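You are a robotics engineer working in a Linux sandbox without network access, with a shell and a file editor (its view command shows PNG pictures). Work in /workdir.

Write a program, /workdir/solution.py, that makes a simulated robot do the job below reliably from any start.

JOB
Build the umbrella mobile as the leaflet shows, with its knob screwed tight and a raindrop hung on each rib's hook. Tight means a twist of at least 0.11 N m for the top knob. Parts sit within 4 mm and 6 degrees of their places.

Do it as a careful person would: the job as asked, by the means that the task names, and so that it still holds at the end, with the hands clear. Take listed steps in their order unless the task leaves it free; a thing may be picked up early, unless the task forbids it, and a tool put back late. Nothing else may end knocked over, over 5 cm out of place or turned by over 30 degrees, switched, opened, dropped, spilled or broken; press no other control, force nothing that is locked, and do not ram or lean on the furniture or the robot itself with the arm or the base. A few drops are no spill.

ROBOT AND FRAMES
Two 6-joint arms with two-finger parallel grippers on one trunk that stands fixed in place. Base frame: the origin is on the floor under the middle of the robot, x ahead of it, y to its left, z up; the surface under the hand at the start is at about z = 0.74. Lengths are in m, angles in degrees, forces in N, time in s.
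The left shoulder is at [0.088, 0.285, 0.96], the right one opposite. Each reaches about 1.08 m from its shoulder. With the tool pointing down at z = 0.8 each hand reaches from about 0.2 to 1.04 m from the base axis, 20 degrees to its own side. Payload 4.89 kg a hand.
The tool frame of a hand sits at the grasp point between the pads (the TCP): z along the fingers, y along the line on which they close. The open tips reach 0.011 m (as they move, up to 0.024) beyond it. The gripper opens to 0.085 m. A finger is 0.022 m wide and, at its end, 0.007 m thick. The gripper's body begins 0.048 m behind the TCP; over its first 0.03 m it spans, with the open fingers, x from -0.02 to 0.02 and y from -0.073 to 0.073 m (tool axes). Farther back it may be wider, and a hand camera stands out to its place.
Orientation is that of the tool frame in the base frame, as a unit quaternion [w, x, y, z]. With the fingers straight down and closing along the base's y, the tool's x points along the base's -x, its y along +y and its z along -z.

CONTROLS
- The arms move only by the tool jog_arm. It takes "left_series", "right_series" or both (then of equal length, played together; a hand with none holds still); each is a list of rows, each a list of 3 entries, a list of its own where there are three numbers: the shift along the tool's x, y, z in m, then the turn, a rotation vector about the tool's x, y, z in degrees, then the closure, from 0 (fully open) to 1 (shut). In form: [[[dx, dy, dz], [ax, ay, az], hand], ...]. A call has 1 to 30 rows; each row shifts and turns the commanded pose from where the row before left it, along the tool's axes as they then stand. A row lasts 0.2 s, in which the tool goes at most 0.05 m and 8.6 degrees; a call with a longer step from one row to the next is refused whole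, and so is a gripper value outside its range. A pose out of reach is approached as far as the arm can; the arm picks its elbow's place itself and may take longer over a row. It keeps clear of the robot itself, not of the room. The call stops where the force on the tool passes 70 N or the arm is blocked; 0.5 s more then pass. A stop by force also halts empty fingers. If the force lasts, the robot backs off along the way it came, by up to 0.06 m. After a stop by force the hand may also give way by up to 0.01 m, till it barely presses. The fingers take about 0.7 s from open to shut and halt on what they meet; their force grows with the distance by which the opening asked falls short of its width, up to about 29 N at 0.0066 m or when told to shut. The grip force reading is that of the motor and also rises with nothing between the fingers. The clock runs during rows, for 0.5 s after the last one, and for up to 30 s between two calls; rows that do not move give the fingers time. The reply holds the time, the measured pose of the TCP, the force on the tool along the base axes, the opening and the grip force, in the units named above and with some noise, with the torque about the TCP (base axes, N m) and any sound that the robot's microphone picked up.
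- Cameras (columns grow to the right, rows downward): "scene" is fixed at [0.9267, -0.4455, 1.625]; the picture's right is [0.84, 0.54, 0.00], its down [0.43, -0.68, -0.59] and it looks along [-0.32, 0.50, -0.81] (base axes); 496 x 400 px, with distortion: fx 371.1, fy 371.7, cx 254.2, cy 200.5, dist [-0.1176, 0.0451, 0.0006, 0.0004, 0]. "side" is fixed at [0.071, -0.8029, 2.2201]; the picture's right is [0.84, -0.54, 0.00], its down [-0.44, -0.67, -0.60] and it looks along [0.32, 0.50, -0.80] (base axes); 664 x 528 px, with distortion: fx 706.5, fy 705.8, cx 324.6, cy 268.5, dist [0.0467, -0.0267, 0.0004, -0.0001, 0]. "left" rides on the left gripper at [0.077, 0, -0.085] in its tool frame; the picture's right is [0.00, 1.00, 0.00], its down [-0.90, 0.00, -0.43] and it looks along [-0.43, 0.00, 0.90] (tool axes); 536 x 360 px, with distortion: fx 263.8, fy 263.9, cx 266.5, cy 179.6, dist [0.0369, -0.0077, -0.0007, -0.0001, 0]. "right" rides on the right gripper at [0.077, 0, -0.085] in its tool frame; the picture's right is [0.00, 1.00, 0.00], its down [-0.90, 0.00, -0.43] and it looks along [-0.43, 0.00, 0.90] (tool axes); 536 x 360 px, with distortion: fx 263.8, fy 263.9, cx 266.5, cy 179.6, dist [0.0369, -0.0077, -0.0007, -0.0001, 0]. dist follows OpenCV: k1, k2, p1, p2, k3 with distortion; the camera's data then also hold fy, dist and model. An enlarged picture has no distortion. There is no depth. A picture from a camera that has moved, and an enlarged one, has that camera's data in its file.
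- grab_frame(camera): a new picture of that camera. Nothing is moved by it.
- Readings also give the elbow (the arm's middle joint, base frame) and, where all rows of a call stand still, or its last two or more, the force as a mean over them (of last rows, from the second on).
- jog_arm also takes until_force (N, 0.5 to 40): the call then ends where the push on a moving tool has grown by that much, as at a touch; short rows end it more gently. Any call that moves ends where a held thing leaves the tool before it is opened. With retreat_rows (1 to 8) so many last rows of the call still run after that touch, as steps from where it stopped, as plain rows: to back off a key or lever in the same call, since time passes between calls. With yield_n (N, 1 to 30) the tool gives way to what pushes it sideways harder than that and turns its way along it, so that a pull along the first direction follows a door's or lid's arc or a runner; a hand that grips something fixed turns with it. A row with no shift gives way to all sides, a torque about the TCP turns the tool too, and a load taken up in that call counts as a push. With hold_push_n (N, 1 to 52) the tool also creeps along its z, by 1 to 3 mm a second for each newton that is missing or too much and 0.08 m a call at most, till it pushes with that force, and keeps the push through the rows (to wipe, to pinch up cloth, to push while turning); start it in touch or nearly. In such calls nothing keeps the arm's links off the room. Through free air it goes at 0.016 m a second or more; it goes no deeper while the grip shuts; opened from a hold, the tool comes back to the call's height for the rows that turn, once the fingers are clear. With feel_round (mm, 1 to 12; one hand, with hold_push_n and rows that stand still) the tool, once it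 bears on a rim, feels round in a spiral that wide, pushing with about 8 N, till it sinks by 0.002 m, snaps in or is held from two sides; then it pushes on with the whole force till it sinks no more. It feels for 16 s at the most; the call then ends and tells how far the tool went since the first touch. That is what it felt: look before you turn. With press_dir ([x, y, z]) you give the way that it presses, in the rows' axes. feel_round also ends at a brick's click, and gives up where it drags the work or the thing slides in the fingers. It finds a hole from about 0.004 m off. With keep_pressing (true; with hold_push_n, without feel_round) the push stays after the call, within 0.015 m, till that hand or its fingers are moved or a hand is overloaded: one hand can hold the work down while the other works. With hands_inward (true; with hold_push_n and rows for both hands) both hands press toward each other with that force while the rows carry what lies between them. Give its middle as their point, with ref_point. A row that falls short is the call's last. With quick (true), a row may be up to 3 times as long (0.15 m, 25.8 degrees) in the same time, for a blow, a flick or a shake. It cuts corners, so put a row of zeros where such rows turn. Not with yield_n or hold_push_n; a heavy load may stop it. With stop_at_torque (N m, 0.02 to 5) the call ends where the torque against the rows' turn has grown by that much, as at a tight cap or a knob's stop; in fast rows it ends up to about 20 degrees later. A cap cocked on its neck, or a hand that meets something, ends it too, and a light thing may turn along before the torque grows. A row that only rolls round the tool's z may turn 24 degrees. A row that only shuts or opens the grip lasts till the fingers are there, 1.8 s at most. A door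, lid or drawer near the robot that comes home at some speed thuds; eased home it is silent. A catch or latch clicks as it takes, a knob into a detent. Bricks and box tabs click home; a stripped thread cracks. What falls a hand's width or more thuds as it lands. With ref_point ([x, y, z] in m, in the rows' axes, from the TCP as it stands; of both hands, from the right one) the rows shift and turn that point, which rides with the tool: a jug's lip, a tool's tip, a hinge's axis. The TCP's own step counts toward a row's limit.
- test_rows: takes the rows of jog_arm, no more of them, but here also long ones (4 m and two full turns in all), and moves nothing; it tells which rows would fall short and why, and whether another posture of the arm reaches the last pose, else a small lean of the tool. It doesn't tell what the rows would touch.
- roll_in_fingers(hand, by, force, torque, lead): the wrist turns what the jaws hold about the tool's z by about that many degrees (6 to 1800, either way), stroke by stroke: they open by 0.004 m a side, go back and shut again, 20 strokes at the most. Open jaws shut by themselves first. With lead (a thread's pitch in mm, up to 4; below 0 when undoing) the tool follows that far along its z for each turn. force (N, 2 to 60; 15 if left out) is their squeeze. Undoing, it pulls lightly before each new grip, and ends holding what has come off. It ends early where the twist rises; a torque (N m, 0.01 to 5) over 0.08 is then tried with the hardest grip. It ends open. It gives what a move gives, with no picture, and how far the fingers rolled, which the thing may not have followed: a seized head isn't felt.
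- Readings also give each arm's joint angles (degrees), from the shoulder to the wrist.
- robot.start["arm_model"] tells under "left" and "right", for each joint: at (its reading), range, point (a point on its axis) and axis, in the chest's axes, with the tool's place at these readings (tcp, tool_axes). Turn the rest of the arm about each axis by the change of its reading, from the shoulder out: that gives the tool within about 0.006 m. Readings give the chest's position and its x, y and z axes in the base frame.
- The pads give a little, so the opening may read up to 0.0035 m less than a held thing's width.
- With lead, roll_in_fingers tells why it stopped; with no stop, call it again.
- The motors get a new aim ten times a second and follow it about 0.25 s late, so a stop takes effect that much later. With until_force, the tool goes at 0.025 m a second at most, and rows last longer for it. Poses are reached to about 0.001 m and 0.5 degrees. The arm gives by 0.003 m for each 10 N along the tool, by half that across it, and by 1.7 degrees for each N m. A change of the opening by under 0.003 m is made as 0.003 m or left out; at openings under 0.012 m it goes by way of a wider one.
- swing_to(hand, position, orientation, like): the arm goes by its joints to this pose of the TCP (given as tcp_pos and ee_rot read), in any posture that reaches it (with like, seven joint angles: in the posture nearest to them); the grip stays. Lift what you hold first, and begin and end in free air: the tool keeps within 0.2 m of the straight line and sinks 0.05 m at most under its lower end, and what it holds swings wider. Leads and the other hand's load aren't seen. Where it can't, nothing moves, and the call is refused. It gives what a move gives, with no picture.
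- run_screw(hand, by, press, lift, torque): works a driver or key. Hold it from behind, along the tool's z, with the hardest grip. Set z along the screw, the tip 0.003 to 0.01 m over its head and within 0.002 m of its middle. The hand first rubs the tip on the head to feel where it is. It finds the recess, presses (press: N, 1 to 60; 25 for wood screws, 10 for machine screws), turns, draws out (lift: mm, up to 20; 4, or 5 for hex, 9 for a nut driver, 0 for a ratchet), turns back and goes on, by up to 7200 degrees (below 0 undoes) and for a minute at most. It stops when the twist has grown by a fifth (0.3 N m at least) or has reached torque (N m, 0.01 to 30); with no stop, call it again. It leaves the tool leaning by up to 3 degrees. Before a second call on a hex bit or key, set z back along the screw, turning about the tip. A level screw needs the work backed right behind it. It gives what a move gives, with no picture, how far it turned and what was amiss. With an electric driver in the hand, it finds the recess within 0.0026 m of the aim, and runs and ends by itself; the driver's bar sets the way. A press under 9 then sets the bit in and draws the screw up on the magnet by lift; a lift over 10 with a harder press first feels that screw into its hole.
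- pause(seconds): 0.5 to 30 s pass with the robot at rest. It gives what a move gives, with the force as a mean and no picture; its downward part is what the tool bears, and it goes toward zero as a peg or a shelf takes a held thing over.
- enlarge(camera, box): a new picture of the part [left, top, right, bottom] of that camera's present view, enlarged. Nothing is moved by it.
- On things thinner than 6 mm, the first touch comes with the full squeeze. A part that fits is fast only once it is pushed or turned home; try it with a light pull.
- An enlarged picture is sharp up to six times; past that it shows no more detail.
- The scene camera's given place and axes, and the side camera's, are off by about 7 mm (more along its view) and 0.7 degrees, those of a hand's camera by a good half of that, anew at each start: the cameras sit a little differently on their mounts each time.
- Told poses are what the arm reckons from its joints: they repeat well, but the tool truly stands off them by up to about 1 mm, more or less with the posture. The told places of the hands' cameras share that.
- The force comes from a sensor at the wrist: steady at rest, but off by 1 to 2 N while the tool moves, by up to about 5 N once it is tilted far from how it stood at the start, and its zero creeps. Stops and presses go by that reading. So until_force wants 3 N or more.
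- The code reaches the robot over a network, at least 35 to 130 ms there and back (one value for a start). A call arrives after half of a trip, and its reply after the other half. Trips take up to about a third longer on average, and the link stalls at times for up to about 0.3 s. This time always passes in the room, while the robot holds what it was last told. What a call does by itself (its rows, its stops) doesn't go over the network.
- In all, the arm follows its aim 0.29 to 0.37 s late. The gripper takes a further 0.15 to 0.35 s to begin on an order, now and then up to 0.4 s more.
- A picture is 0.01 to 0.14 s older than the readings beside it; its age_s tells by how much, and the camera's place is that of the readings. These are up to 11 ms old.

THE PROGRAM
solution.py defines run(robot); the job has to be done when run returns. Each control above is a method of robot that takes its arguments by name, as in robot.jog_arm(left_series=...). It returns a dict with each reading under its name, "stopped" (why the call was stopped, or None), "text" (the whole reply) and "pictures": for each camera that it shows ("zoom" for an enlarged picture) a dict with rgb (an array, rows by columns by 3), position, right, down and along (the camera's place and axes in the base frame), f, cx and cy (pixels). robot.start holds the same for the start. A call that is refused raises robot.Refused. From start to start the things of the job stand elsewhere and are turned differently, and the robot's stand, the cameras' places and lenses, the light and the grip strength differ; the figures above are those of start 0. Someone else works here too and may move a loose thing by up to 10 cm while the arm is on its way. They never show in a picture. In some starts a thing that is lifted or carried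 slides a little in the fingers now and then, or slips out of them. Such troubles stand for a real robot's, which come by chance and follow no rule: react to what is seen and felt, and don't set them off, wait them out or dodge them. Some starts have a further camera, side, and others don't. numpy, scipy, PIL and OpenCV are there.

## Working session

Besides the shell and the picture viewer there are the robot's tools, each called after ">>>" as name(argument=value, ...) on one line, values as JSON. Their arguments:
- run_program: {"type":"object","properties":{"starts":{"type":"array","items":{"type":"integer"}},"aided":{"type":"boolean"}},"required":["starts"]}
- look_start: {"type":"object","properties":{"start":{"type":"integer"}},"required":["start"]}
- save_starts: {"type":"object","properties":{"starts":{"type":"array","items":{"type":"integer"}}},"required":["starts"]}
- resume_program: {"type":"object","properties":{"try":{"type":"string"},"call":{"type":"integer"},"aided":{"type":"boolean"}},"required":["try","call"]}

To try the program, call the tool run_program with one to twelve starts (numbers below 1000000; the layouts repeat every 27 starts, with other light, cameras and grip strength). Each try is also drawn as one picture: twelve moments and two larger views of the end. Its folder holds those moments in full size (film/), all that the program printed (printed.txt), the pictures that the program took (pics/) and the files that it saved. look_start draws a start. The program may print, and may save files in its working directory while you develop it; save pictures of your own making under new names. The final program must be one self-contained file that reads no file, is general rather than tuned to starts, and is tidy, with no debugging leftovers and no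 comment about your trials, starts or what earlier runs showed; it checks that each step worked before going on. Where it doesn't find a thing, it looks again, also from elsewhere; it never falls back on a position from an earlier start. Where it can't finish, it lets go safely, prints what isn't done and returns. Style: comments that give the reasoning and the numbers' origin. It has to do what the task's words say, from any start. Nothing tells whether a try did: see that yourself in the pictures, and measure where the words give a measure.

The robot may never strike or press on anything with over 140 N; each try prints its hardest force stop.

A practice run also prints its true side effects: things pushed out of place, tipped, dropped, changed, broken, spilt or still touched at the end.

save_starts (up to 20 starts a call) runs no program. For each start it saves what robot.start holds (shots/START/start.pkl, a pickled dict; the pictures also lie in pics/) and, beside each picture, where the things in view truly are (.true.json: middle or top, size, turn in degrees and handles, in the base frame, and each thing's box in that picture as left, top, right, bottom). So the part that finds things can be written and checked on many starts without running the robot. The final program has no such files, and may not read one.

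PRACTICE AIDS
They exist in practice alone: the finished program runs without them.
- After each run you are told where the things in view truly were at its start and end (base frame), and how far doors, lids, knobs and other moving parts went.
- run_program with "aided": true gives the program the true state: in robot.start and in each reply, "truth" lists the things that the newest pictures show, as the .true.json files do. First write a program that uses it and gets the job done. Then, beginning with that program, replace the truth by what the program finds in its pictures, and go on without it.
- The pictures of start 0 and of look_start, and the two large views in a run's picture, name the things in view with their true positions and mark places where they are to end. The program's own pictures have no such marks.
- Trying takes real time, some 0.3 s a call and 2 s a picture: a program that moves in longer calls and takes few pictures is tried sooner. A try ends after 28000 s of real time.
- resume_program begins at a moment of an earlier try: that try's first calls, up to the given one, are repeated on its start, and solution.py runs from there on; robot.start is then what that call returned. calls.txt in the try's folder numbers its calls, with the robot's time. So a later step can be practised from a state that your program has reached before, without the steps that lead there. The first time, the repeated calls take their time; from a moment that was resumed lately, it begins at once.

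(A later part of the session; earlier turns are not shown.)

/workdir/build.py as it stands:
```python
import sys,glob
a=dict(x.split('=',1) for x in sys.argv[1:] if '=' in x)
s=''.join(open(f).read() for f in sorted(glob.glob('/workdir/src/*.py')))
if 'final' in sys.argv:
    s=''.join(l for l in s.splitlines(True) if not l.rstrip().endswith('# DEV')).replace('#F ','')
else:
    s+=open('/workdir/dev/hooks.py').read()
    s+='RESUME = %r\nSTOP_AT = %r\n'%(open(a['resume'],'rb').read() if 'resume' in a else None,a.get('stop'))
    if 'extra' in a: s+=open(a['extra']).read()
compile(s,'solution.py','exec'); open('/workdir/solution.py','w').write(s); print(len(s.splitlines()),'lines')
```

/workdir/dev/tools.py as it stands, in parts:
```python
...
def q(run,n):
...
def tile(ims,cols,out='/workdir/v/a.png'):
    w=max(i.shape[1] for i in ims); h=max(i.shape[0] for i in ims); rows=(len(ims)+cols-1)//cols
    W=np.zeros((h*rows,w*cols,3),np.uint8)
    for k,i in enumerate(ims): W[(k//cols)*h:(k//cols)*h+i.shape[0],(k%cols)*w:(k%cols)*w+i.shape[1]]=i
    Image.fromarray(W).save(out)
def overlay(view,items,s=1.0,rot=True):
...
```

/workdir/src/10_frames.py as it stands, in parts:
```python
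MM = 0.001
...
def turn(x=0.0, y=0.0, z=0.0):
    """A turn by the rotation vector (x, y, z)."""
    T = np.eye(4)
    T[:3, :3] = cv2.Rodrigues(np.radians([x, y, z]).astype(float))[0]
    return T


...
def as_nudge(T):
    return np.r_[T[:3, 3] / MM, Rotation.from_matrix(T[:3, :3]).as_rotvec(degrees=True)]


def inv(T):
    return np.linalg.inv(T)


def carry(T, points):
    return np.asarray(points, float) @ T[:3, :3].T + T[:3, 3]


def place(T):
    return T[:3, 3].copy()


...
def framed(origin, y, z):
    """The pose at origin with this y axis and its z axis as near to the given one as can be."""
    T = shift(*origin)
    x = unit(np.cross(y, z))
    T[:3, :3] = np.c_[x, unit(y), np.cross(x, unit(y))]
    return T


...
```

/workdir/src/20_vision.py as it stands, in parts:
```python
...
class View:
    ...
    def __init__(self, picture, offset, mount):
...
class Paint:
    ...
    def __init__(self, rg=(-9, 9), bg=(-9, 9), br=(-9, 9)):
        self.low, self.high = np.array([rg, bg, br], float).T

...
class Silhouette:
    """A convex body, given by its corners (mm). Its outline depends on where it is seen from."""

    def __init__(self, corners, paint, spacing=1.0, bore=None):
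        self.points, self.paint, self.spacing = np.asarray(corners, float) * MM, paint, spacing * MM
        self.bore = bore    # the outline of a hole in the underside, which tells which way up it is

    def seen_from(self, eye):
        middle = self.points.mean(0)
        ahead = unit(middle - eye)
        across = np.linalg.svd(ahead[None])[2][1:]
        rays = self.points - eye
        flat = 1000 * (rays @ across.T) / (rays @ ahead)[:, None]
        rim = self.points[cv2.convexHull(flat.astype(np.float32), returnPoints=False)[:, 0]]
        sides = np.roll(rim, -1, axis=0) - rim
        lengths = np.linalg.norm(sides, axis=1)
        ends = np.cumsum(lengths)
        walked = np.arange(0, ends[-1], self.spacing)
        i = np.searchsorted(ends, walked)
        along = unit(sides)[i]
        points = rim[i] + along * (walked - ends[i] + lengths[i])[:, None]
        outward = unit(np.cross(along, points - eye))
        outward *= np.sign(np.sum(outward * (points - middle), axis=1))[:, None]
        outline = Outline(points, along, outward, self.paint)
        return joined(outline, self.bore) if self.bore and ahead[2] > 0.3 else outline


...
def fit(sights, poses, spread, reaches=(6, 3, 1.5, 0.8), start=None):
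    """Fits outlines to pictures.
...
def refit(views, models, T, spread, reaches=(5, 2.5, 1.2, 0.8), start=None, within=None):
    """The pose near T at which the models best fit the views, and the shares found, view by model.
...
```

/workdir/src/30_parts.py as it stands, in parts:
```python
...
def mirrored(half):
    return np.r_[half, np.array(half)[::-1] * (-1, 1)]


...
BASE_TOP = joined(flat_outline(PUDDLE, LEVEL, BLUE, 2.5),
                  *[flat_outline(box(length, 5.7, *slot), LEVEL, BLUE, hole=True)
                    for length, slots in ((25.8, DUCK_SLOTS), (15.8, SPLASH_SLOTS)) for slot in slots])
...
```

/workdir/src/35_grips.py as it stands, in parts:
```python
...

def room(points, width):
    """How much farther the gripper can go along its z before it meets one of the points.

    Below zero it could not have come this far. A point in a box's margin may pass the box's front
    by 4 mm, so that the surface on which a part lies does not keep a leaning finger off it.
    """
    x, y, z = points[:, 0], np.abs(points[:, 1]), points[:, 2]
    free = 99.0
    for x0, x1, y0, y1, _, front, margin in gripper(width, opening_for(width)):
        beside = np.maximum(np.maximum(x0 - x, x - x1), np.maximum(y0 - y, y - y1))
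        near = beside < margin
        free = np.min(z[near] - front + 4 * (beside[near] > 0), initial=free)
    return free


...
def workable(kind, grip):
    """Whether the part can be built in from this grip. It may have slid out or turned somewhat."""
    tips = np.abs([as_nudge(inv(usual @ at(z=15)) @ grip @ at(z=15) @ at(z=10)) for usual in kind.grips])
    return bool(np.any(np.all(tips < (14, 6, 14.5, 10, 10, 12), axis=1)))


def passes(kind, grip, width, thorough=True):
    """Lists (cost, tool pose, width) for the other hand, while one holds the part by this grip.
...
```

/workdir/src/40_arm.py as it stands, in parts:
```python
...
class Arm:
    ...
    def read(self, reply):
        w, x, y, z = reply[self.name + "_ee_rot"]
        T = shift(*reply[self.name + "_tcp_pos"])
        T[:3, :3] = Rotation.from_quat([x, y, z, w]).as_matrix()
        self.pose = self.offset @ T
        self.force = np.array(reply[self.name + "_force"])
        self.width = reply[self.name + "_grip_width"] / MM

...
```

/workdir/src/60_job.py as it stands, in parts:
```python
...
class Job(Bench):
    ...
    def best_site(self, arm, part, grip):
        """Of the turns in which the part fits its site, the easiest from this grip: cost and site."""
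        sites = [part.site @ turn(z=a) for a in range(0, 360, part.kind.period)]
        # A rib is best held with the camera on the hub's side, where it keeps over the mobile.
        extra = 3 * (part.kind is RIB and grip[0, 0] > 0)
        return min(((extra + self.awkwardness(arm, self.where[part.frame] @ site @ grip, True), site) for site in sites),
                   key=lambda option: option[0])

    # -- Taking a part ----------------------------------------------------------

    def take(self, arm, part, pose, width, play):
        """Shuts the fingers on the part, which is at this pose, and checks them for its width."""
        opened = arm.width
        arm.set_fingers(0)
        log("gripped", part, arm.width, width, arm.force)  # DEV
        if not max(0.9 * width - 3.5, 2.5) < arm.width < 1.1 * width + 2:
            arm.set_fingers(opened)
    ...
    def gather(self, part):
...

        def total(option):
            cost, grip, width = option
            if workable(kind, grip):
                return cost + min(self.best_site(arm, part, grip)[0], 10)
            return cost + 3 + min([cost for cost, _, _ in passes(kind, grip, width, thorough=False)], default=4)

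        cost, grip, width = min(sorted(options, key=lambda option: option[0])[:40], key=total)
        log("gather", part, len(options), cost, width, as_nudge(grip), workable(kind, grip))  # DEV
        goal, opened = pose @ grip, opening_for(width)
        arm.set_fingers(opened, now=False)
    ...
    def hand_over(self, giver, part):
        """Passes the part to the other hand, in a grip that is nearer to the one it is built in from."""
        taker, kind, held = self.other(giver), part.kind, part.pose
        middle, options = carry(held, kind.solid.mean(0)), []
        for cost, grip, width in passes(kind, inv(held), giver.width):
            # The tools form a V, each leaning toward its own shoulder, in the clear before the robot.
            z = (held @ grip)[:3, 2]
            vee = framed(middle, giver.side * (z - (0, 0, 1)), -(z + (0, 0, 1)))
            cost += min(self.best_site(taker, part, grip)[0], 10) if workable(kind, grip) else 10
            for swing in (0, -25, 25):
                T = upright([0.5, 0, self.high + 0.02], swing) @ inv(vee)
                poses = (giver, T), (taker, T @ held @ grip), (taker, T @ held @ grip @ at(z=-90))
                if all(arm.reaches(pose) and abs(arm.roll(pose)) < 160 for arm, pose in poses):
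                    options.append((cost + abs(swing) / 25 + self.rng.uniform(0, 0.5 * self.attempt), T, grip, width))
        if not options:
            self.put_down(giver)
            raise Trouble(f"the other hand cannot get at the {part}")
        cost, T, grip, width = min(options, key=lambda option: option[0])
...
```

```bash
        log("rib", as_nudge(inv(rib) @ new), shares.ravel())  # DEV
        if shares.max() < 0.25:
            self.moved(arm, "base")
        goal = shift(*place(new @ at(103.5, 0, -21)) - place(rib @ at(103.5, 0, -21))) @ self.where["top"] @ site @ grip
        arm.trim(shift(*out) @ raised(goal, 7))
        arm.exit = [1.3 * out]
        if arm.feel(raised(goal, 7), 3):
            raise Trouble(f"the {part} did not pass over its hook")
        arm.exit = None
        arm.move(raised(goal, 0.8), stride=3)
        arm.let_go("placed")
        arm.set_fingers(10)
        arm.withdraw(self.high)

    def tighten(self, arm, knob):
        """Screws the knob down till the twist is reached, then sets the mast straight again."""
        if arm.load:
            arm.let_go("placed")
        else:
            self.watch(self.other(arm))
            arm.set_fingers(opening_for(KNOB.width), now=False)
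            arm.travel(at_height(upright(place(self.site(knob)), 0) @ DOWN @ at(-77), self.high), self.high)
            self.sight_top(arm)
            goal = min((self.site(knob) @ at(z=4) @ grip for grip in KNOB.grips if grip[2, 2] < -0.999), key=lambda T: abs(arm.roll(T)))
            arm.move(at_height(goal, self.high))
            arm.trim(raised(goal, 35))
            if arm.feel(goal, 5):
                raise Trouble("the fingers met something over the knob")
        # The thread's pitch is 1 mm, and a call makes about three turns of the six that are needed.
        for _ in range(5):
            reply = self.robot.roll_in_fingers(hand=arm.name, by=1800, force=20, torque=TIGHT, lead=1.0)
            arm.read(reply)
            arm.aim, arm.closure = arm.pose, 1 - arm.width / 85
            log("rolled", reply["text"][-100:], (arm.pose[2, 3] - self.site(knob)[2, 3]) / MM)  # DEV
            if reply["stopped"]:
                break
        if "torque asked for" not in (reply["stopped"] or ""):
            knob.state = "lost"
            raise Trouble(f"the knob has not come tight ({reply['stopped'] or 'it keeps turning'})")
        # Tightening turns the mast through the play of its socket. Turning it back takes next to no
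        # twist; the move ends at under half of the knob's, so that the knob cannot come loose.
        for again in (True, True, False):
            self.sight_top(arm)
            off = np.abs(as_nudge(inv(self.where["base"]) @ self.where["top"])[3:])
            if not again or np.all(off < (0.4, 0.4, 1.2)):
                break
            back = self.where["base"] @ inv(self.where["top"])
            arm.set_fingers(0)
            log("back", arm.jog(arm.line(arm.aim, back @ arm.aim, 0.5) , stop_at_torque=0.4 * TIGHT), arm.force)  # DEV
            arm.set_fingers(opening_for(KNOB.width))
        arm.withdraw(self.high)

    def mount(self, part):
        """Takes a part from whatever state it is in to being built in and seen there."""
        if part.state == "lost":
            self.locate(part)
            if part.state == "built" and part.kind is KNOB:
                part.state = "placed"
        if part.state == "stored":
            self.pick(part)
        elif part.state == "loose":
            self.gather(part)
        arm = self.right if part.holder == "tray" else self.left
        if part.state == "held":
            for _ in range(4):
                arm = self.left if self.left.load else self.right
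                grip = inv(part.pose)
                self.inspect(arm, part, self.where[part.frame] @ self.best_site(arm, part, grip)[1] @ grip)
                if workable(part.kind, inv(part.pose)) and self.best_site(arm, part, inv(part.pose))[0] < 100:
                    break
                self.hand_over(arm, part)
            else:
                raise Trouble(f"the {part} is still not held the right way up")
            self.hang(arm, part) if part.kind is DROP else self.insert(arm, part)
        if part.state != "built":
            self.watch(self.other(arm))
            if part.kind is KNOB:
                self.tighten(arm, part)
            self.confirm(arm, part)

    def persist(self, step, *parts):
        """Runs a step, and after any trouble backs both hands off and runs it again."""
        for self.attempt in range(TRIES):
            try:
                for arm in self.arms:
                    arm.withdraw(self.high)
                return step(*parts)
            except (Trouble, self.robot.Refused) as trouble:
                print(f"Trouble: {trouble}.")
                log("TROUBLE", trouble)  # DEV
        raise Trouble(f"{TRIES} tries at one step have failed")

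    def build(self):
        if not self.where:  # DEV
            self.persist(self.survey)  # DEV
        #F self.persist(self.survey)
        for part in self.parts:
            if part.state == "built": continue  # DEV
            checkpoint(self, part)  # DEV
            self.persist(self.mount, part)
        # What the knob does not clamp could have been knocked since, so it is looked at once more.
        for part in self.built(DROP) + self.built(DUCK) + self.built(SPLASH):
            part.state = "placed"
            checkpoint(self, part)  # DEV
            self.persist(self.mount, part)

    def finish(self):
        """Lays down whatever is still held and takes both hands away."""
        for arm in self.arms:
            if arm.load:
                self.put_down(arm)
        for arm in self.arms:
            self.park(arm)


def run(robot):
    job = Job(robot)
    restore(job)  # DEV
    for step in (job.build, lambda: job.persist(job.finish)):
        try:
            step()
        except Trouble as trouble:
            print(f"Giving up: {trouble}.")
    missing = [str(part) for part in job.parts if part.state != "built"]
    print("Not built in: " + ", ".join(missing) if missing else "The mobile is built and its knob is tight.")
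E
python3 - <<'E'
p='/workdir/src/40_arm.py'; s=open(p).read()
s=s.replace('''    # From the arm model:''','''    def shift_frame(self, offset):
        change, self.offset = offset @ inv(self.offset), offset
        self.aim, self.pose = change @ self.aim, change @ self.pose

    # From the arm model:''')
open(p,'w').write(s)
p='/workdir/build.py'; s=open(p).read()
s=s.replace("""endswith('# DEV'))""","""endswith('# DEV')).replace('#F ','')""")
open(p,'w').write(s)
p='/workdir/src/60_job.py'; s=open(p).read()
s=s.replace('''            log("back", arm.jog(arm.line(arm.aim, back @ arm.aim, 0.5) , stop_at_torque=0.4 * TIGHT), arm.force)  # DEV
''','''            arm.jog(arm.line(arm.aim, back @ arm.aim, 0.5), stop_at_torque=0.4 * TIGHT)
''')
open(p,'w').write(s)
E
cat > dev/hooks.py <<'E'


# ---- dev hooks ----
import json, pickle, traceback, time
from PIL import Image
np.set_printoptions(precision=2, suppress=True, linewidth=200)
_S = dict(n=0, calls=0, t=0.0, job=None, part=None)
def P(T): return '[%.4f %.4f %.4f yaw %.2f]' % (*place(T), yaw_of(T))
def log(*a):
    s = ' '.join('%.3g' % x if isinstance(x, (float, np.floating)) else str(x).replace('\n', '') for x in a)
    with open('log.txt', 'a') as f: f.write('c%d p%d t%.0f %s\n' % (_S['calls'], _S['n'], _S['t'], s))
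class _Robot:
    def __init__(s, r):
        s._r = r; s.start = r.start; s.Refused = r.Refused
        if RESUME:
            s.start = dict(pictures={k: dict(f=1, cx=1, cy=1, rgb=np.zeros((2, 2, 3))) for k in ('left', 'right')})
            for k in ('left', 'right'): s.start.update({k + '_ee_rot': [0, 0, 1, 0], k + '_tcp_pos': [0, 0, 0], k + '_force': [0, 0, 0], k + '_grip_width': 0})
    def __getattr__(s, name):
        f = getattr(s._r, name)
        def call(**k):
            r = f(**k); _S['calls'] += 1; _S['t'] = r.get('time', _S['t']); _S['last'] = r
            with open('replies.txt', 'a') as o: o.write('c%d %s %s\n%s\n' % (_S['calls'], name, {a: b for a, b in k.items() if 'series' not in a}, r['text']))
            if r.get('stopped') and 'until_force' not in k: log('STOPPED', name, r['stopped'])
            if 'heard' in r['text']: log('HEARD', r['text'][r['text'].index('heard'):][:60])
            return r
        return call
def _plain(o): return {k: v for k, v in vars(o).items() if k not in ('robot', 'left', 'right', 'arms', 'parts', 'load', 'rng')}
def _state(job):
    return dict(job=_plain(job), left=_plain(job.left), right=_plain(job.right), S={k: _S[k] for k in ('n', 'calls', 't')},
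                parts=[(p.state, p.pose, p.play) for p in job.parts], part=job.parts.index(_S['part']) if _S['part'] else None,
                loads=[job.parts.index(a.load) if a.load else None for a in job.arms])
_look = Arm.look
def look(self, *a, **k):
    v = _look(self, *a, **k); pic = _S['last']['pictures']['zoom']; _S['n'] += 1
    name = 'q%03d' % _S['n']
    Image.fromarray(np.asarray(pic['rgb']).astype(np.uint8)).save(name + '.png')
    d = _state(_S['job']); d.update(pic={k: x for k, x in pic.items() if k != 'rgb'}, pose=v.pose, arm=self.name,
                                    by=[f.name for f in traceback.extract_stack() if f.name[0] != '<'][-2])
    pickle.dump(d, open(name + '.pkl', 'wb'))
    return v
Arm.look = look
def checkpoint(job, part):
    _S['part'] = part
    pickle.dump(_state(job), open('state_%d.pkl' % _S['calls'], 'wb')); log('== checkpoint', part, part.state)
    if str(part) == STOP_AT: raise SystemExit
def _load(job, d):
    vars(job).update(d['job']); vars(job.left).update(d['left']); vars(job.right).update(d['right'])
    for p, (state, pose, play) in zip(job.parts, d['parts']): p.state, p.pose, p.play = state, pose, play
    for a, i in zip(job.arms, d['loads']): a.load = None if i is None else job.parts[i]
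def restore(job):
    _S['job'] = job
    if RESUME:
        d = pickle.loads(RESUME); _load(job, d); _S.update(d['S'])
_run = run
def run(robot):
    try: _run(_Robot(robot))
    except SystemExit: pass
    except Exception: log('CRASH', traceback.format_exc()); traceback.print_exc()
    log('END cpu', time.process_time())
E
cat > dev/tools.py.new <<'E'
import json,glob,os,sys,pickle,time
from PIL import Image
for _f in sorted(glob.glob('/workdir/src/*.py')): exec(compile(open(_f).read(),_f,'exec'))
np.set_printoptions(precision=2,suppress=True,linewidth=170)
QUIET=False
def log(*a):
    if not QUIET: print(*['%.3g'%x if isinstance(x,(float,np.floating)) else x for x in a])
def P(T): return '[%.4f %.4f %.4f yaw %.2f]' % (*place(T), yaw_of(T))
class _R:
    Refused=KeyError
    start=dict(pictures={k: dict(f=1, cx=1, cy=1, rgb=np.zeros((2, 2, 3))) for k in ('left', 'right')})
    for k in ('left', 'right'): start.update({k + '_ee_rot': [0, 0, 1, 0], k + '_tcp_pos': [0, 0, 0], k + '_force': [0, 0, 0], k + '_grip_width': 0})
def job_of(d):
    job=Job(_R()); vars(job).update(d['job']); vars(job.left).update(d['left']); vars(job.right).update(d['right'])
    for p, (state, pose, play) in zip(job.parts, d['parts']): p.state, p.pose, p.play = state, pose, play
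    for a, i in zip(job.arms, d['loads']): a.load = None if i is None else job.parts[i]
    return job
def q(run,n):
    f='/workdir/runs/%s/q%03d'%(run.replace(':','_start'),int(n)); d=pickle.load(open(f+'.pkl','rb'))
    pic=dict(d['pic'],rgb=np.array(Image.open(f+'.png').convert('RGB'))); v=View(pic,np.eye(4),np.eye(4))
    v.pose=d['pose']; v.back=inv(v.pose); v.raw=pic['rgb']; v.job=job_of(d); v.part=None if d['part'] is None else v.job.parts[d['part']]
    v.by=d['by']; v.name='%s q%d %s %s %s'%(run,int(n),d['arm'][0],d['by'],v.part); return v
E
sed -n '/^def rect/,$p' dev/tools.py >> dev/tools.py.new; mv dev/tools.py dev/tools_v1.py; mv dev/tools.py.new dev/tools.py
cat > dev/show.py <<'E'
exec(open('/workdir/dev/tools.py').read())
if __name__=='__main__' and len(sys.argv)>3:
    cols,ov=int(sys.argv[1]),sys.argv[2]; ims=[]; run=None
    for a in sys.argv[3:]:
        if ':' in a: run=a; continue
        for n in (range(int(a.split('-')[0]),int(a.split('-')[1])+1) if '-' in a else [a]):
            v=q(run,n); it=[]; j=v.job
            if 'w' in ov: it+=[(j.where[k],b.outline) for k,b in BOARDS.items() if k in j.where]
            if 'h' in ov: it+=[(a.pose@a.load.pose,m) for a in j.arms if a.load for m in a.load.kind.models]
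            if 's' in ov and v.part: it+=[(j.site(v.part),m) for m in v.part.kind.models]
            ims.append(overlay(v,it,float(os.environ.get('S',1))))
    tile(ims,cols)
E
cat > /tmp/a.py <<'E'
import time; t=time.time()
exec(open('/workdir/dev/tools.py').read())
print('load',time.time()-t)
for k in (DUCK,SPLASH,RIB,DROP,MAST,HUB,CAP,KNOB): print(k.name,len(k.solid),[len(p) for p in k.probes],len(k.grips),k.solid.mean(0)*1000,workable(k,k.grips[0]))
job=Job(_R()); job.where=dict(base=upright([.6,0,.762],30),top=upright([.6,0,.762],30),tray=upright([.62,-.29,.76],-56),rack=upright([.65,.29,.748],-92))
for k,R in ((DUCK,turn(x=90)),(SPLASH,turn(x=90)),(RIB,turn(x=90)),(DROP,turn(x=90)),(MAST,turn(x=90)),(HUB,turn(x=180)),(CAP,turn(x=180)),(KNOB,turn(x=90)),(CAP,turn()),(HUB,turn())):
    pose=shift(.42,-.1,0)@R; pose=shift(z=.74-carry(pose,k.solid)[:,2].min())@pose
    t=time.time(); mid=carry(pose,k.solid.mean(0)); ob=job.obstacles(mid); o=pinches(k,-pose[2,:3],carry(inv(pose),ob)); o.sort(key=lambda x:x[0])
    print(k.name,len(ob),len(o),'%.1fs'%(time.time()-t))
    for c,g,w in o[:6:2]:
        t=time.time(); ps=passes(k,g,w); ps.sort(key=lambda x:x[0])
        print('   %.2f w%.1f'%(c,w),as_nudge(g@at(z=fingertips(w)))[:3],g[:3,1],g[:3,2],workable(k,g),len(ps),ps and ('%.2f'%ps[0][0],workable(k,ps[0][1]),len(passes(k,*ps[0][1:],thorough=False))),'%.1fs'%(time.time()-t))
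E
python3 /tmp/a.py
```

```text
load 0.5972821712493896
duck 1153 [84, 42] 10 [0.9  0.   9.57] True
splash 972 [83, 41] 10 [-0.13 -0.   11.5 ] True
rib 2136 [83, 74] 10 [48.32 -0.    1.95] True
drop 1021 [75, 52] 10 [ 0.    0.   26.87] True
mast 2286 [104, 0] 30 [ 0.01  0.   87.81] True
hub 3104 [101, 0] 30 [ -0.     0.03 -12.  ] True
cap 724 [104, 0] 120 [0.08 0.08 4.9 ] True
knob 883 [111, 0] 120 [ 0.02  0.02 12.44] True
duck 9720 398 0.9s
   2.37 w46.6 [ 6.22 -2.   11.83] [-0. -0. -1.] [ 0. -1.  0.] False 532 ('0.41', False, 0) 0.9s
   2.42 w46.6 [10.22 -2.   11.82] [-0. -0. -1.] [ 0. -1.  0.] False 525 ('0.33', True, 0) 0.9s
   2.43 w24.0 [ -0.   -2.  -11.5] [-1. -0.  0.] [ 0. -1. -0.] False 10 ('0.00', True, 0) 0.0s
splash 9554 449 0.9s
   2.50 w14.0 [ -0.   -2.  -11.5] [-1. -0.  0.] [ 0. -1. -0.] False 10 ('0.00', True, 0) 0.0s
   2.71 w47.5 [ 1.01 -2.   12.25] [0. 0. 1.] [ 0. -1.  0.] False 494 ('0.47', False, 0) 0.8s
   2.72 w47.5 [ 2.99 -2.   12.25] [-0. -0. -1.] [ 0. -1.  0.] False 486 ('0.47', False, 0) 0.8s
rib 11042 339 1.0s
   2.01 w37.6 [54.17 -2.    2.7 ] [-0.64 -0.   -0.77] [ 0. -1.  0.] False 10 ('0.00', True, 0) 0.0s
   2.05 w37.6 [57.23 -2.    0.13] [-0.64 -0.   -0.77] [ 0. -1.  0.] False 10 ('0.00', True, 0) 0.0s
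   2.42 w37.6 [60.3  -2.   -2.44] [-0.64 -0.   -0.77] [ 0. -1.  0.] False 10 ('0.00', True, 0) 0.0s
drop 9453 415 0.7s
   2.26 w33.8 [-0.61 -2.   18.97] [-0.98 -0.   -0.17] [ 0. -1. -0.] False 10 ('0.00', True, 0) 0.0s
   2.28 w33.8 [-0.32 -2.   17.31] [0.98 0.   0.17] [ 0. -1. -0.] False 10 ('0.00', True, 0) 0.0s
   2.32 w33.8 [ 0.09 -2.   15.03] [-0.98 -0.   -0.17] [ 0. -1. -0.] False 10 ('0.00', True, 0) 0.0s
mast 10220 597 0.5s
   2.00 w16.0 [-0. -6. 88.] [-1. -0.  0.] [ 0. -1. -0.] False 29 ('0.00', True, 0) 0.0s
   2.01 w16.0 [ 0.  -6.  91.5] [1. 0. 0.] [ 0. -1. -0.] False 30 ('0.00', True, 0) 0.0s
   2.01 w16.0 [ 0. -6. 92.] [-1. -0.  0.] [ 0. -1. -0.] False 29 ('0.00', True, 0) 0.0s
hub 9464 524 0.3s
   2.00 w56.0 [-0.    0.04 -6.  ] [-1.  0.  0.] [ 0. -0.  1.] False 201 ('1.67', False, 0) 0.4s
   2.00 w56.0 [ 0.03  0.02 -6.  ] [-0.5   0.87  0.  ] [-0. -0.  1.] False 110 ('1.67', False, 0) 0.4s
   2.00 w56.0 [-0.07  0.04 -6.  ] [0.5  0.87 0.  ] [ 0. -0.  1.] False 220 ('1.67', False, 0) 0.4s
cap 9471 1020 0.8s
   2.00 w43.5 [ 1.52  0.88 13.15] [ 0.5  -0.87 -0.  ] [-0. -0.  1.] False 92 ('1.67', False, 0) 0.6s
   2.00 w43.5 [ 1.69  0.45 13.15] [ 0.26 -0.97 -0.  ] [-0. -0.  1.] False 93 ('1.67', False, 0) 0.6s
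   2.00 w43.6 [ 1.27  1.27 13.15] [ 0.71 -0.71 -0.  ] [-0. -0.  1.] False 192 ('1.67', False, 0) 0.6s
knob 9474 384 0.4s
   2.00 w26.8 [-0. -6. 12.] [-1. -0.  0.] [ 0. -1. -0.] False 2 ('0.00', True, 0) 0.0s
   2.01 w26.8 [ 0.  -6.   9.2] [1. 0. 0.] [ 0. -1. -0.] False 2 ('0.00', True, 0) 0.0s
   2.02 w26.8 [-0. -6.  8.] [-1. -0.  0.] [ 0. -1. -0.] False 2 ('0.00', True, 0) 0.0s
cap 9480 877 0.8s
   0.00 w43.0 [0.   0.   1.09] [-1.  0.  0.] [ 0.  0. -1.] True 257 ('2.00', False, 18) 0.6s
   0.00 w43.0 [0.   0.   1.09] [-0.87 -0.5   0.  ] [ 0.  0. -1.] True 254 ('1.80', False, 6) 0.7s
   0.00 w43.0 [0.   0.   1.09] [-0.71 -0.71  0.  ] [ 0.  0. -1.] True 258 ('2.00', False, 18) 0.6s
hub 9590 555 0.4s
   0.00 w56.0 [  0.    0.  -12.1] [-1.  0.  0.] [ 0.  0. -1.] True 239 ('1.67', False, 0) 0.4s
   0.00 w56.0 [  0.    0.  -12.1] [-0.5  -0.87  0.  ] [ 0.  0. -1.] True 239 ('1.67', False, 0) 0.4s
   0.00 w56.0 [  0.    0.  -12.1] [ 0.5  -0.87  0.  ] [ 0.  0. -1.] True 239 ('1.67', False, 0) 0.4s
```

```bash
cd /workdir; python3 - <<'E'
p='/workdir/src/60_job.py'; s=open(p).read()
s=s.replace('''        for cost, grip, width in passes(kind, inv(held), giver.width):
            # The tools form a V, each leaning toward its own shoulder, in the clear before the robot.
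            z = (held @ grip)[:3, 2]
            vee = framed(middle, giver.side * (z - (0, 0, 1)), -(z + (0, 0, 1)))
            cost += min(self.best_site(taker, part, grip)[0], 10) if workable(kind, grip) else 10
''','''        for cost, grip, width in sorted(passes(kind, inv(held), giver.width), key=lambda option: option[0])[:60]:
            # The tools form a V, each leaning toward its own shoulder, in the clear before the robot.
            z = (held @ grip)[:3, 2]
            vee = framed(middle, giver.side * (z - (0, 0, 1)), -(z + (0, 0, 1)))
            cost += self.cost_to_go(taker, part, grip, width)
''')
s=s.replace('''
        def total(option):
            cost, grip, width = option
            if workable(kind, grip):
                return cost + min(self.best_site(arm, part, grip)[0], 10)
            return cost + 3 + min([cost for cost, _, _ in passes(kind, grip, width, thorough=False)], default=4)

        cost, grip, width = min(sorted(options, key=lambda option: option[0])[:40], key=total)
''','''        cost, grip, width = min(sorted(options, key=lambda option: option[0])[:60],
                                key=lambda option: option[0] + self.cost_to_go(arm, part, *option[1:]))
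''')
s=s.replace('''    # -- Taking a part ---''','''    def cost_to_go(self, arm, part, grip, width):
        """What is left to do from a grip: building the part in, or one pass to the other hand, or two."""
        if workable(part.kind, grip):
            return min(self.best_site(arm, part, grip)[0], 10)
        return 5 + min([cost for cost, _, _ in passes(part.kind, grip, width, thorough=False)], default=5)

    # -- Taking a part ---''')
open(p,'w').write(s)
E
python3 build.py stop="rib 2"
```

```text
1734 lines
```

>>> run_program(starts=[27,29])

```text
start 27: the program ran to its end; ended at 441 s after 224 calls; force stops 0; side effects: none; picture: runs/016_start27/film.png
truly, at the start (base frame, m): puddle base middle [0.659, 0.022, 0.758], turned -18.0 degrees; plywood duck middle [0.6, -0.352, 0.772], turned -54.0 degrees; plywood duck middle [0.637, -0.326, 0.772], turned -54.0 degrees; plywood splash middle [0.674, -0.299, 0.772], turned -54.0 degrees; plywood splash middle [0.712, -0.272, 0.772], turned -54.0 degrees; mobile mast middle [0.653, -0.149, 0.849], turned -54.0 degrees; slotted hub middle [0.541, -0.246, 0.772], turned -54.0 degrees; umbrella rib middle [0.634, 0.234, 0.782], turned -92.0 degrees; hanging raindrop middle [0.639, 0.349, 0.781], turned -92.0 degrees; umbrella rib middle [0.67, 0.233, 0.782], turned -92.0 degrees; hanging raindrop middle [0.675, 0.348, 0.781], turned -92.0 degrees; umbrella rib middle [0.706, 0.231, 0.782], turned -92.0 degrees; hanging raindrop middle [0.711, 0.346, 0.781], turned -92.0 degrees; umbrella rib middle [0.742, 0.23, 0.782], turned -92.0 degrees; hanging raindrop middle [0.747, 0.345, 0.781], turned -92.0 degrees; umbrella rib middle [0.778, 0.228, 0.782], turned -92.0 degrees
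truly, at the end (base frame, m): puddle base middle [0.659, 0.022, 0.758], turned -18.0 degrees; plywood duck middle [0.682, -0.034, 0.774], turned -18.0 degrees; plywood duck middle [0.594, -0.005, 0.774], turned -18.0 degrees; plywood splash middle [0.712, 0.037, 0.774], turned -18.0 degrees; plywood splash middle [0.612, 0.069, 0.774], turned 162.0 degrees; mobile mast middle [0.534, -0.121, 0.756], turned -105.0 degrees; slotted hub middle [0.541, -0.246, 0.772], turned -55.0 degrees; umbrella rib middle [0.634, 0.234, 0.782], turned -92.0 degrees; hanging raindrop middle [0.639, 0.349, 0.781], turned -92.0 degrees; umbrella rib middle [0.67, 0.233, 0.782], turned -92.0 degrees; hanging raindrop middle [0.675, 0.348, 0.781], turned -92.0 degrees; umbrella rib middle [0.706, 0.231, 0.782], turned -92.0 degrees; hanging raindrop middle [0.711, 0.346, 0.781], turned -92.0 degrees; umbrella rib middle [0.742, 0.23, 0.782], turned -92.0 degrees; hanging raindrop middle [0.747, 0.345, 0.781], turned -92.0 degrees; umbrella rib middle [0.778, 0.228, 0.782], turned -92.0 degrees
Trouble: the mast did not go home.
Trouble: the mast did not go home.
Trouble: the mast did not go home.
Trouble: the mast did not go home.
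Trouble: the mast did not go home.
Trouble: the mast did not go home.
Trouble: the mast did not go home.
Trouble: the mast did not go home.
Giving up: 8 tries at one step have failed.
Not built in: mast, hub, rib 1, rib 2, rib 3, rib 4, rib 5, rib 6, cap, knob, drop 1, drop 2, drop 3, drop 4, drop 5, drop 6

start 29: the program ran to its end; ended at 452 s after 222 calls; force stops 0; side effects: none; picture: runs/016_start29/film.png
truly, at the start (base frame, m): puddle base middle [0.715, -0.019, 0.758], turned -10.0 degrees; plywood duck middle [0.654, -0.343, 0.772], turned -94.0 degrees; plywood duck middle [0.699, -0.346, 0.772], turned -94.0 degrees; plywood splash middle [0.745, -0.349, 0.772], turned -94.0 degrees; plywood splash middle [0.791, -0.352, 0.772], turned -94.0 degrees; mobile mast middle [0.825, -0.221, 0.849], turned -94.0 degrees; slotted hub middle [0.677, -0.224, 0.772], turned -94.0 degrees; umbrella rib middle [0.573, 0.19, 0.782], turned -63.0 degrees; hanging raindrop middle [0.521, 0.293, 0.781], turned -63.0 degrees; umbrella rib middle [0.605, 0.206, 0.782], turned -63.0 degrees; hanging raindrop middle [0.553, 0.309, 0.781], turned -63.0 degrees; umbrella rib middle [0.637, 0.223, 0.782], turned -63.0 degrees; hanging raindrop middle [0.585, 0.325, 0.781], turned -63.0 degrees; umbrella rib middle [0.669, 0.239, 0.782], turned -63.0 degrees; hanging raindrop middle [0.617, 0.341, 0.781], turned -63.0 degrees; umbrella rib middle [0.701, 0.255, 0.782], turned -63.0 degrees
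truly, at the end (base frame, m): puddle base middle [0.683, 0.0, 0.758], turned -10.0 degrees; plywood duck middle [0.714, -0.053, 0.774], turned -10.0 degrees; plywood duck middle [0.621, -0.036, 0.774], turned -10.0 degrees; plywood splash middle [0.733, 0.021, 0.774], turned -10.0 degrees; plywood splash middle [0.631, 0.04, 0.774], turned 170.0 degrees; mobile mast middle [0.431, -0.215, 0.748], turned -61.0 degrees; slotted hub middle [0.676, -0.223, 0.772], turned -94.0 degrees; umbrella rib middle [0.573, 0.19, 0.782], turned -63.0 degrees; hanging raindrop middle [0.521, 0.293, 0.781], turned -63.0 degrees; umbrella rib middle [0.605, 0.206, 0.782], turned -63.0 degrees; hanging raindrop middle [0.553, 0.309, 0.781], turned -63.0 degrees; umbrella rib middle [0.637, 0.223, 0.782], turned -63.0 degrees; hanging raindrop middle [0.585, 0.325, 0.781], turned -63.0 degrees; umbrella rib middle [0.669, 0.239, 0.782], turned -63.0 degrees; hanging raindrop middle [0.617, 0.341, 0.781], turned -63.0 degrees; umbrella rib middle [0.701, 0.255, 0.782], turned -63.0 degrees
Trouble: the left hand stopped on its way (it fell short).
Trouble: the mast did not go home.
Trouble: the mast did not go home.
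Trouble: the mast did not go home.
Trouble: the mast did not go home.
Trouble: the mast did not go home.
Trouble: the mast did not go home.
Trouble: the mast did not go home.
Trouble: the mast did not go home.
Giving up: 8 tries at one step have failed.
Not built in: mast, hub, rib 1, rib 2, rib 3, rib 4, rib 5, rib 6, cap, knob, drop 1, drop 2, drop 3, drop 4, drop 5, drop 6
```

```bash
cd /workdir; cut -c1-170 runs/016_start27/log.txt | sed -n 1,48p; echo; cut -c1-170 runs/016_start29/log.txt | sed -n 1,22p; grep -A6 "checkpoint mast" runs/016_start29/log.txt | cut -c1-170; tail -1 runs/016_start29/log.txt
```

```text
c5 p1 t7 find tray 0.7 [[0.97]] [0.6271 -0.2520 0.7586 yaw -54.43]
c7 p2 t11 find rack 0.7 [[0.8]] [0.7315 0.2700 0.7416 yaw -92.09]
c9 p3 t14 find base 0.7 [[0.86]] [0.6564 0.0232 0.7558 yaw -17.71]
c24 p9 t45 calibrate left -1.4 [-2.99 -0.85 -6.48  0.25 -0.1   0.34 -3.84 -4.45  0.07 -0.36] [0.81 0.76 0.72 0.76 0.78 0.95]
c40 p15 t80 calibrate right -0.8 [ 2.13 -1.36 -1.22 -0.17 -0.07  0.02  0.56 -0.61  0.07  0.09] [0.81 0.79 0.82 0.79 0.85 0.85]
c40 p15 t80 == checkpoint duck 1 stored
c44 p16 t91 follow tray [-2.81  0.81  0.46  0.    0.   -0.05] [[0.43]]
c47 p16 t96 gripped duck 1 4 4 [-0.1  0.2  0.3]
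c51 p17 t105 inspect duck 1 [ 1.19  0.   -1.58  0.    0.07  0.  ] [0.39]
c53 p18 t109 follow base [-0.03  0.15 -0.13  0.    0.   -0.01] [[0.56]]
c56 p18 t114 felt duck 1 6 [0. 0. 0. 0. 0. 0.] True [0.64 0.52 9.68] [-0.7 -0.3 -0.2]
c60 p18 t119 felt duck 1 6 (1.1, 0, 0, 0, 0, 0) True [-2.15 -0.25 12.77] [-0.4  0.   0.9]
c64 p18 t125 felt duck 1 6 (-1.1, 0, 0, 0, 0, 0) True [1.04 0.4  1.58] [ 0.7 -0.1  1.4]
c68 p19 t132 confirm duck 1 left [1.19 0.27] [[0.65]] 0.581
c68 p19 t132 == checkpoint duck 2 stored
c70 p20 t137 follow tray [ 0.01 -0.12  0.23  0.    0.    0.  ] [[0.55]]
c74 p20 t144 gripped duck 2 4 4 [0.  0.1 0.6]
c78 p21 t152 inspect duck 2 [ 1.48  0.   -1.8  -0.   -0.47  0.  ] [0.37]
c80 p22 t157 follow base [-0.22  0.16  0.21  0.    0.   -0.07] [[0.57]]
c82 p22 t161 felt duck 2 6 [0. 0. 0. 0. 0. 0.] True [ 0.15 -0.03  1.81] [-0.4  0.   1.2]
c86 p23 t167 confirm duck 2 left [1.85 0.27] [[0.71]] 0.608
c86 p23 t167 == checkpoint splash 1 stored
c88 p24 t173 follow tray [ 0.02  0.2   0.22  0.    0.   -0.07] [[0.57]]
c92 p24 t180 gripped splash 1 4 4 [0.6 0.3 0.8]
c96 p25 t188 inspect splash 1 [ 1.19  0.   -1.66  0.   -0.45 -0.  ] [0.4]
c98 p26 t192 follow base [ 0.37 -0.48 -0.11  0.    0.    0.02] [[0.49]]
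c101 p26 t198 felt splash 1 6 [0. 0. 0. 0. 0. 0.] True [0.5  0.78 1.57] [-0.7  0.4  1.1]
c105 p27 t204 confirm splash 1 left [1.15 0.19] [[0.84]] 0.487
c105 p27 t204 == checkpoint splash 2 stored
c107 p28 t211 follow tray [-4.85 -0.21  0.11  0.    0.    0.03] [[0.54]]
c110 p28 t217 gripped splash 2 4 4 [ 0.2 -0.1  0.5]
c114 p29 t226 inspect splash 2 [ 3.69 -0.   -1.48 -0.   -0.59  0.  ] [0.39]
c116 p30 t231 follow base [-0.17  0.26 -0.01  0.    0.    0.23] [[0.57]]
c119 p30 t237 felt splash 2 6 [0. 0. 0. 0. 0. 0.] True [0.47 0.52 1.32] [0.2 0.4 1.8]
c123 p31 t243 confirm splash 2 left [1.02 0.2 ] [[0.84]] 0.516
c123 p31 t243 == checkpoint mast stored
c125 p32 t247 follow tray [ 5.26  0.1   0.36  0.    0.   -0.05] [[0.58]]
c128 p32 t253 gripped mast 10 10 [-0.1 -0.1  1. ]
c133 p34 t260 inspect mast [ 0.8  -0.26  5.8   0.03 -1.26 -0.  ] [0.64 0.33 0.62 0.37]
c135 p35 t265 follow base [ 0.39 -0.11 -0.17  0.    0.   -0.14] [[0.74]]
c138 p35 t272 felt mast 6 [0. 0. 0. 0. 0. 0.] False [-0.65  0.79 -6.87] [-0.4 -0.2  2.5]
c138 p35 t272 TROUBLE the mast did not go home
c143 p37 t279 inspect mast [-1.05  0.24  0.82 -0.05  0.27  0.  ] [0.7  0.3  0.64 0.3 ]
c145 p38 t284 follow base [-0.27  0.07 -0.1   0.    0.    0.01] [[0.74]]
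c148 p38 t291 felt mast 6 [0. 0. 0. 0. 0. 0.] False [ 0.36  0.6  -7.52] [-0.1 -0.4  0.3]
c148 p38 t291 TROUBLE the mast did not go home
c153 p40 t298 inspect mast [ 0.51 -0.02  0.45  0.12 -0.4  -0.  ] [0.65 0.38 0.64 0.17]
c155 p41 t303 follow base [-0.08 -0.18 -0.32  0.    0.    0.02] [[0.74]]

c3 p1 t4 find tray 0.7 [[0.94]] [0.7349 -0.2866 0.7626 yaw -94.43]
c5 p2 t7 find rack 0.7 [[0.86]] [0.6334 0.2632 0.7466 yaw -63.53]
c7 p3 t11 find base 0.7 [[0.99]] [0.7041 -0.0225 0.7602 yaw -10.57]
c9 p4 t16 follow base [ 1.78  2.73 -1.48  0.    0.    0.32] [[0.7]]
c11 p4 t21 collar 32.8 [-0.03  0.02  0.  ]
c13 p4 t26 TROUBLE the left hand stopped on its way (it fell short)
c16 p5 t31 find tray 0.7 [[0.92]] [0.7351 -0.2867 0.7625 yaw -94.40]
c18 p6 t34 find rack 0.7 [[0.85]] [0.6336 0.2632 0.7465 yaw -63.52]
c20 p7 t38 find base 0.7 [[0.95]] [0.6723 -0.0040 0.7599 yaw -10.52]
c35 p13 t70 calibrate left 0.1 [-0.66  1.72 -0.48 -0.31  0.11 -0.38  3.69  1.66 -0.02  0.35] [0.85 0.76 0.81 0.78 0.82 0.97]
c51 p19 t105 calibrate right -1.2 [ 3.94  0.31  3.51 -0.31  0.14 -0.22 -0.77 -0.29  0.05  0.  ] [0.74 0.7  0.71 0.76 0.77 0.93]
c51 p19 t105 == checkpoint duck 1 stored
c56 p20 t118 follow tray [-6.66  5.71  0.26  0.    0.    0.17] [[0.4]]
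c59 p20 t124 gripped duck 1 4 4 [-0.6  0.  -0.3]
c63 p21 t132 inspect duck 1 [ 1.85 -0.   -1.34 -0.    0.25 -0.  ] [0.43]
c65 p22 t137 follow base [-0.45 -0.07 -0.38  0.    0.    0.08] [[0.49]]
c67 p22 t142 felt duck 1 6 [0. 0. 0. 0. 0. 0.] True [0.39 0.32 1.14] [-0.5  0.4  1. ]
c71 p23 t148 confirm duck 1 left [0.91 0.33] [[0.72]] 0.619
c71 p23 t148 == checkpoint duck 2 stored
c73 p24 t154 follow tray [-0.22 -0.04  0.17  0.    0.   -0.  ] [[0.55]]
c77 p24 t161 gripped duck 2 4 4 [-1.1  0.6  0.3]
c81 p25 t169 inspect duck 2 [ 1.52  0.   -1.12  0.   -0.37 -0.  ] [0.44]
c127 p35 t262 == checkpoint mast stored
c129 p36 t267 follow tray [-0.16 -0.04  0.32  0.    0.    0.02] [[0.56]]
c133 p36 t274 gripped mast 10.1 10 [0.2 0.1 0. ]
c138 p38 t282 inspect mast [ 1.45 -0.06  7.06 -0.04 -1.22  0.  ] [0.67 0.4  0.5  0.19]
c140 p39 t286 follow base [ 0.28 -0.32 -0.15  0.    0.    0.16] [[0.72]]
c143 p39 t294 felt mast 6 [0. 0. 0. 0. 0. 0.] False [-0.78  0.02 -5.09] [-1.1  0.   0.7]
c143 p39 t294 TROUBLE the mast did not go home
c222 p60 t452 END cpu 14.8
```

```bash
cd /workdir; python3 dev/show.py 3 wh 016:27 17 24 28 33 34 19
```

```text
(no output)
```

View /workdir/v/a.png

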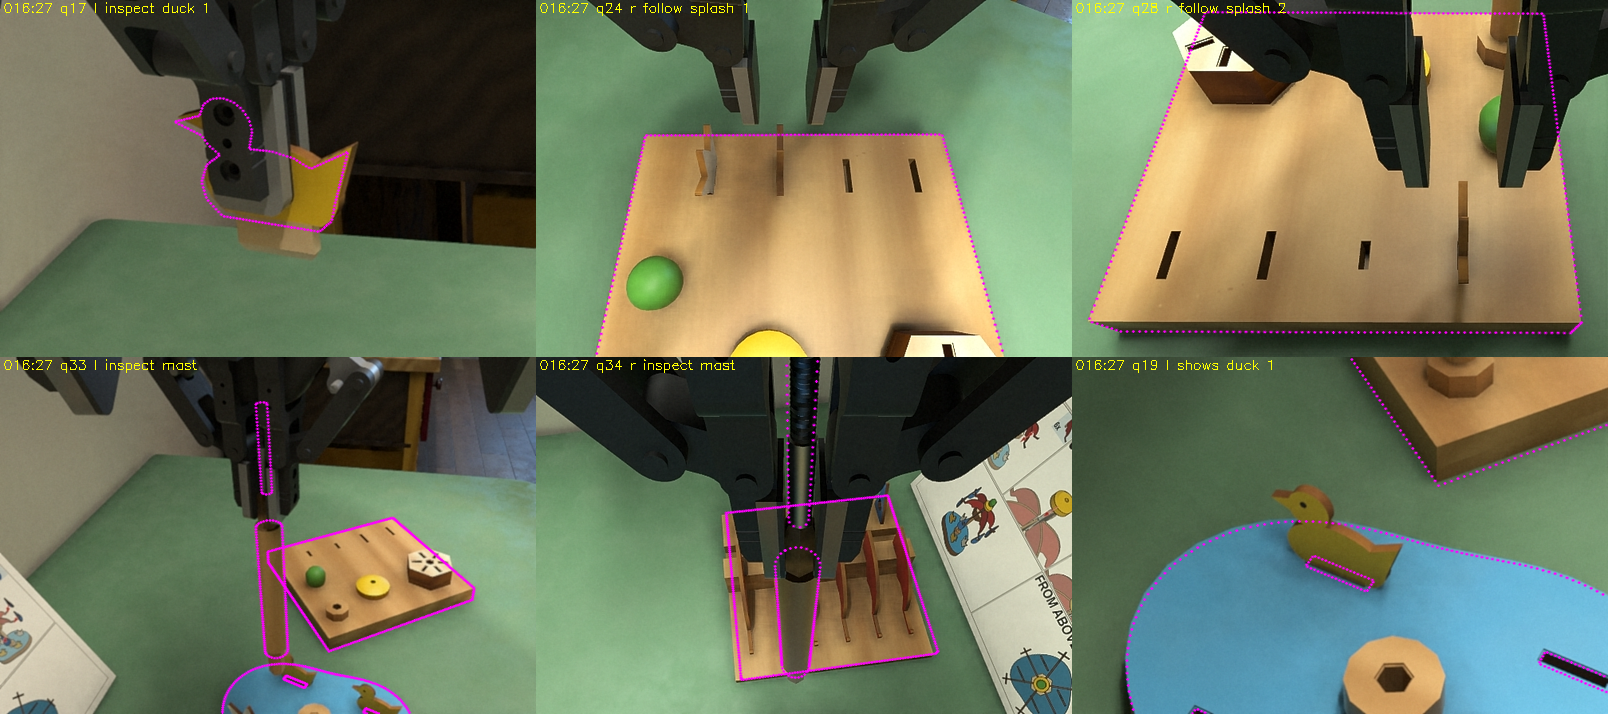

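```bash
cd /workdir; cat > /tmp/a.py <<'E'
exec(open('/workdir/dev/tools.py').read())
for run in ('016:27','016:29'):
    for n in range(15,40):
        v=q(run,n)
        if v.by in('shows',) or n in (15,19):
            T=v.job.where['base']
            x,sh=fit([(v,BASE_TOP)],lambda x:[turn(x[0],x[1],0)@v.back@T],(1,1),(4,2,1,1))
            print(v.name,'mm at 0.4:',np.radians(x)*400,sh)
E
python3 /tmp/a.py; grep -h "inspect duck\|inspect splash" runs/016_start29/log.txt
```

```text
016:27 q15 r view_from None mm at 0.4: [-0.44 -1.67] [0.76]
016:27 q19 l shows duck 1 mm at 0.4: [-0.71  0.34] [0.38]
016:27 q23 l shows duck 2 mm at 0.4: [-0.88  0.59] [0.31]
016:27 q27 l shows splash 1 mm at 0.4: [-0.55  0.41] [0.34]
016:27 q31 l shows splash 2 mm at 0.4: [-0.79  0.54] [0.33]
016:29 q15 r view_from None mm at 0.4: [ 3.19 -2.7 ] [0.47]
016:29 q19 r view_from None mm at 0.4: [ 2.96 -3.05] [0.55]
016:29 q23 l shows duck 1 mm at 0.4: [-0.23  0.33] [0.34]
016:29 q27 l shows duck 2 mm at 0.4: [-0.07  0.28] [0.29]
016:29 q31 l shows splash 1 mm at 0.4: [-0.18  0.13] [0.3]
016:29 q35 l shows splash 2 mm at 0.4: [-0.37  0.16] [0.3]
c63 p21 t132 inspect duck 1 [ 1.85 -0.   -1.34 -0.    0.25 -0.  ] [0.43]
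c81 p25 t169 inspect duck 2 [ 1.52  0.   -1.12  0.   -0.37 -0.  ] [0.44]
c99 p29 t207 inspect splash 1 [ 1.83 -0.   -1.01 -0.   -0.6  -0.  ] [0.45]
c118 p33 t245 inspect splash 2 [-1.03  0.   -0.61 -0.   -0.12 -0.  ] [0.42]
```

```bash
cd /workdir; python3 - <<'E'
p='/workdir/src/20_vision.py'; s=open(p).read()
s=s.replace('''    def __init__(self, corners, paint, spacing=1.0, bore=None):
        self.points, self.paint, self.spacing = np.asarray(corners, float) * MM, paint, spacing * MM
        self.bore = bore    # the outline of a hole in the underside, which tells which way up it is
''','''    def __init__(self, corners, paint, spacing=1.0, bore=None, behind=False):
        self.points, self.paint, self.spacing = np.asarray(corners, float) * MM, paint, spacing * MM
        self.bore = bore                    # the outline of a hole in the underside: it tells which way is up
        self.sign = -1 if behind else 1     # behind: the paint is not the body's, but that of what it hides
''').replace("outward *= np.sign(np.sum(outward * (points - middle), axis=1))[:, None]","outward *= self.sign * np.sign(np.sum(outward * (points - middle), axis=1))[:, None]")
open(p,'w').write(s)
p='/workdir/src/35_grips.py'; s=open(p).read()
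s=s.replace('''def room(''','''def pad(side, paint):
    """The pad on this side of a plate, as it shows against the plate's paint. Its corners are rounded."""
    face = mirrored([(7.5, 24.5), (10, 23.5), (11, 21), (11, -5)])
    return Silhouette([(x, side * y, z) for x, z in face for y in (2, 9)], paint, 0.5, behind=True)


def room(''')
open(p,'w').write(s)
E
cat > /tmp/a.py <<'E'
exec(open('/workdir/dev/tools.py').read())
ims=[]
for run in ('016:27','016:29'):
    for n in range(15,36):
        v=q(run,n)
        if v.by=='inspect' and v.part.kind.flat:
            a=v.job.right; m=pad(np.sign(carry(inv(a.pose),place(v.pose))[1]),v.part.kind.models[0].paint)
            T,sh=refit([v],[m],a.pose,(1.5,0,1.5,0,0,0),(3,1.5,0.8))
            print(v.name,as_nudge(inv(a.pose)@T),sh); ims.append(overlay(v,[(T,m)]))
tile(ims[:6],3)
E
python3 /tmp/a.py
```

```text
016:27 q17 l inspect duck 1 [ 0.23  0.   -1.67  0.    0.    0.  ] [[0.24]]
016:27 q21 l inspect duck 2 [ 0.19  0.   -1.92 -0.   -0.    0.  ] [[0.24]]
016:27 q25 l inspect splash 1 [0.17 0.   0.94 0.   0.   0.  ] [[0.18]]
016:27 q29 l inspect splash 2 [-0.28 -0.   -1.15 -0.    0.    0.  ] [[0.18]]
016:29 q21 l inspect duck 1 [ 0.75  0.   -1.31 -0.   -0.    0.  ] [[0.27]]
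016:29 q25 l inspect duck 2 [ 0.73  0.   -1.16  0.    0.   -0.  ] [[0.29]]
016:29 q29 l inspect splash 1 [ 0.54  0.   -0.81 -0.   -0.   -0.  ] [[0.18]]
016:29 q33 l inspect splash 2 [ 0.71  0.   -0.67 -0.   -0.   -0.  ] [[0.2]]
```

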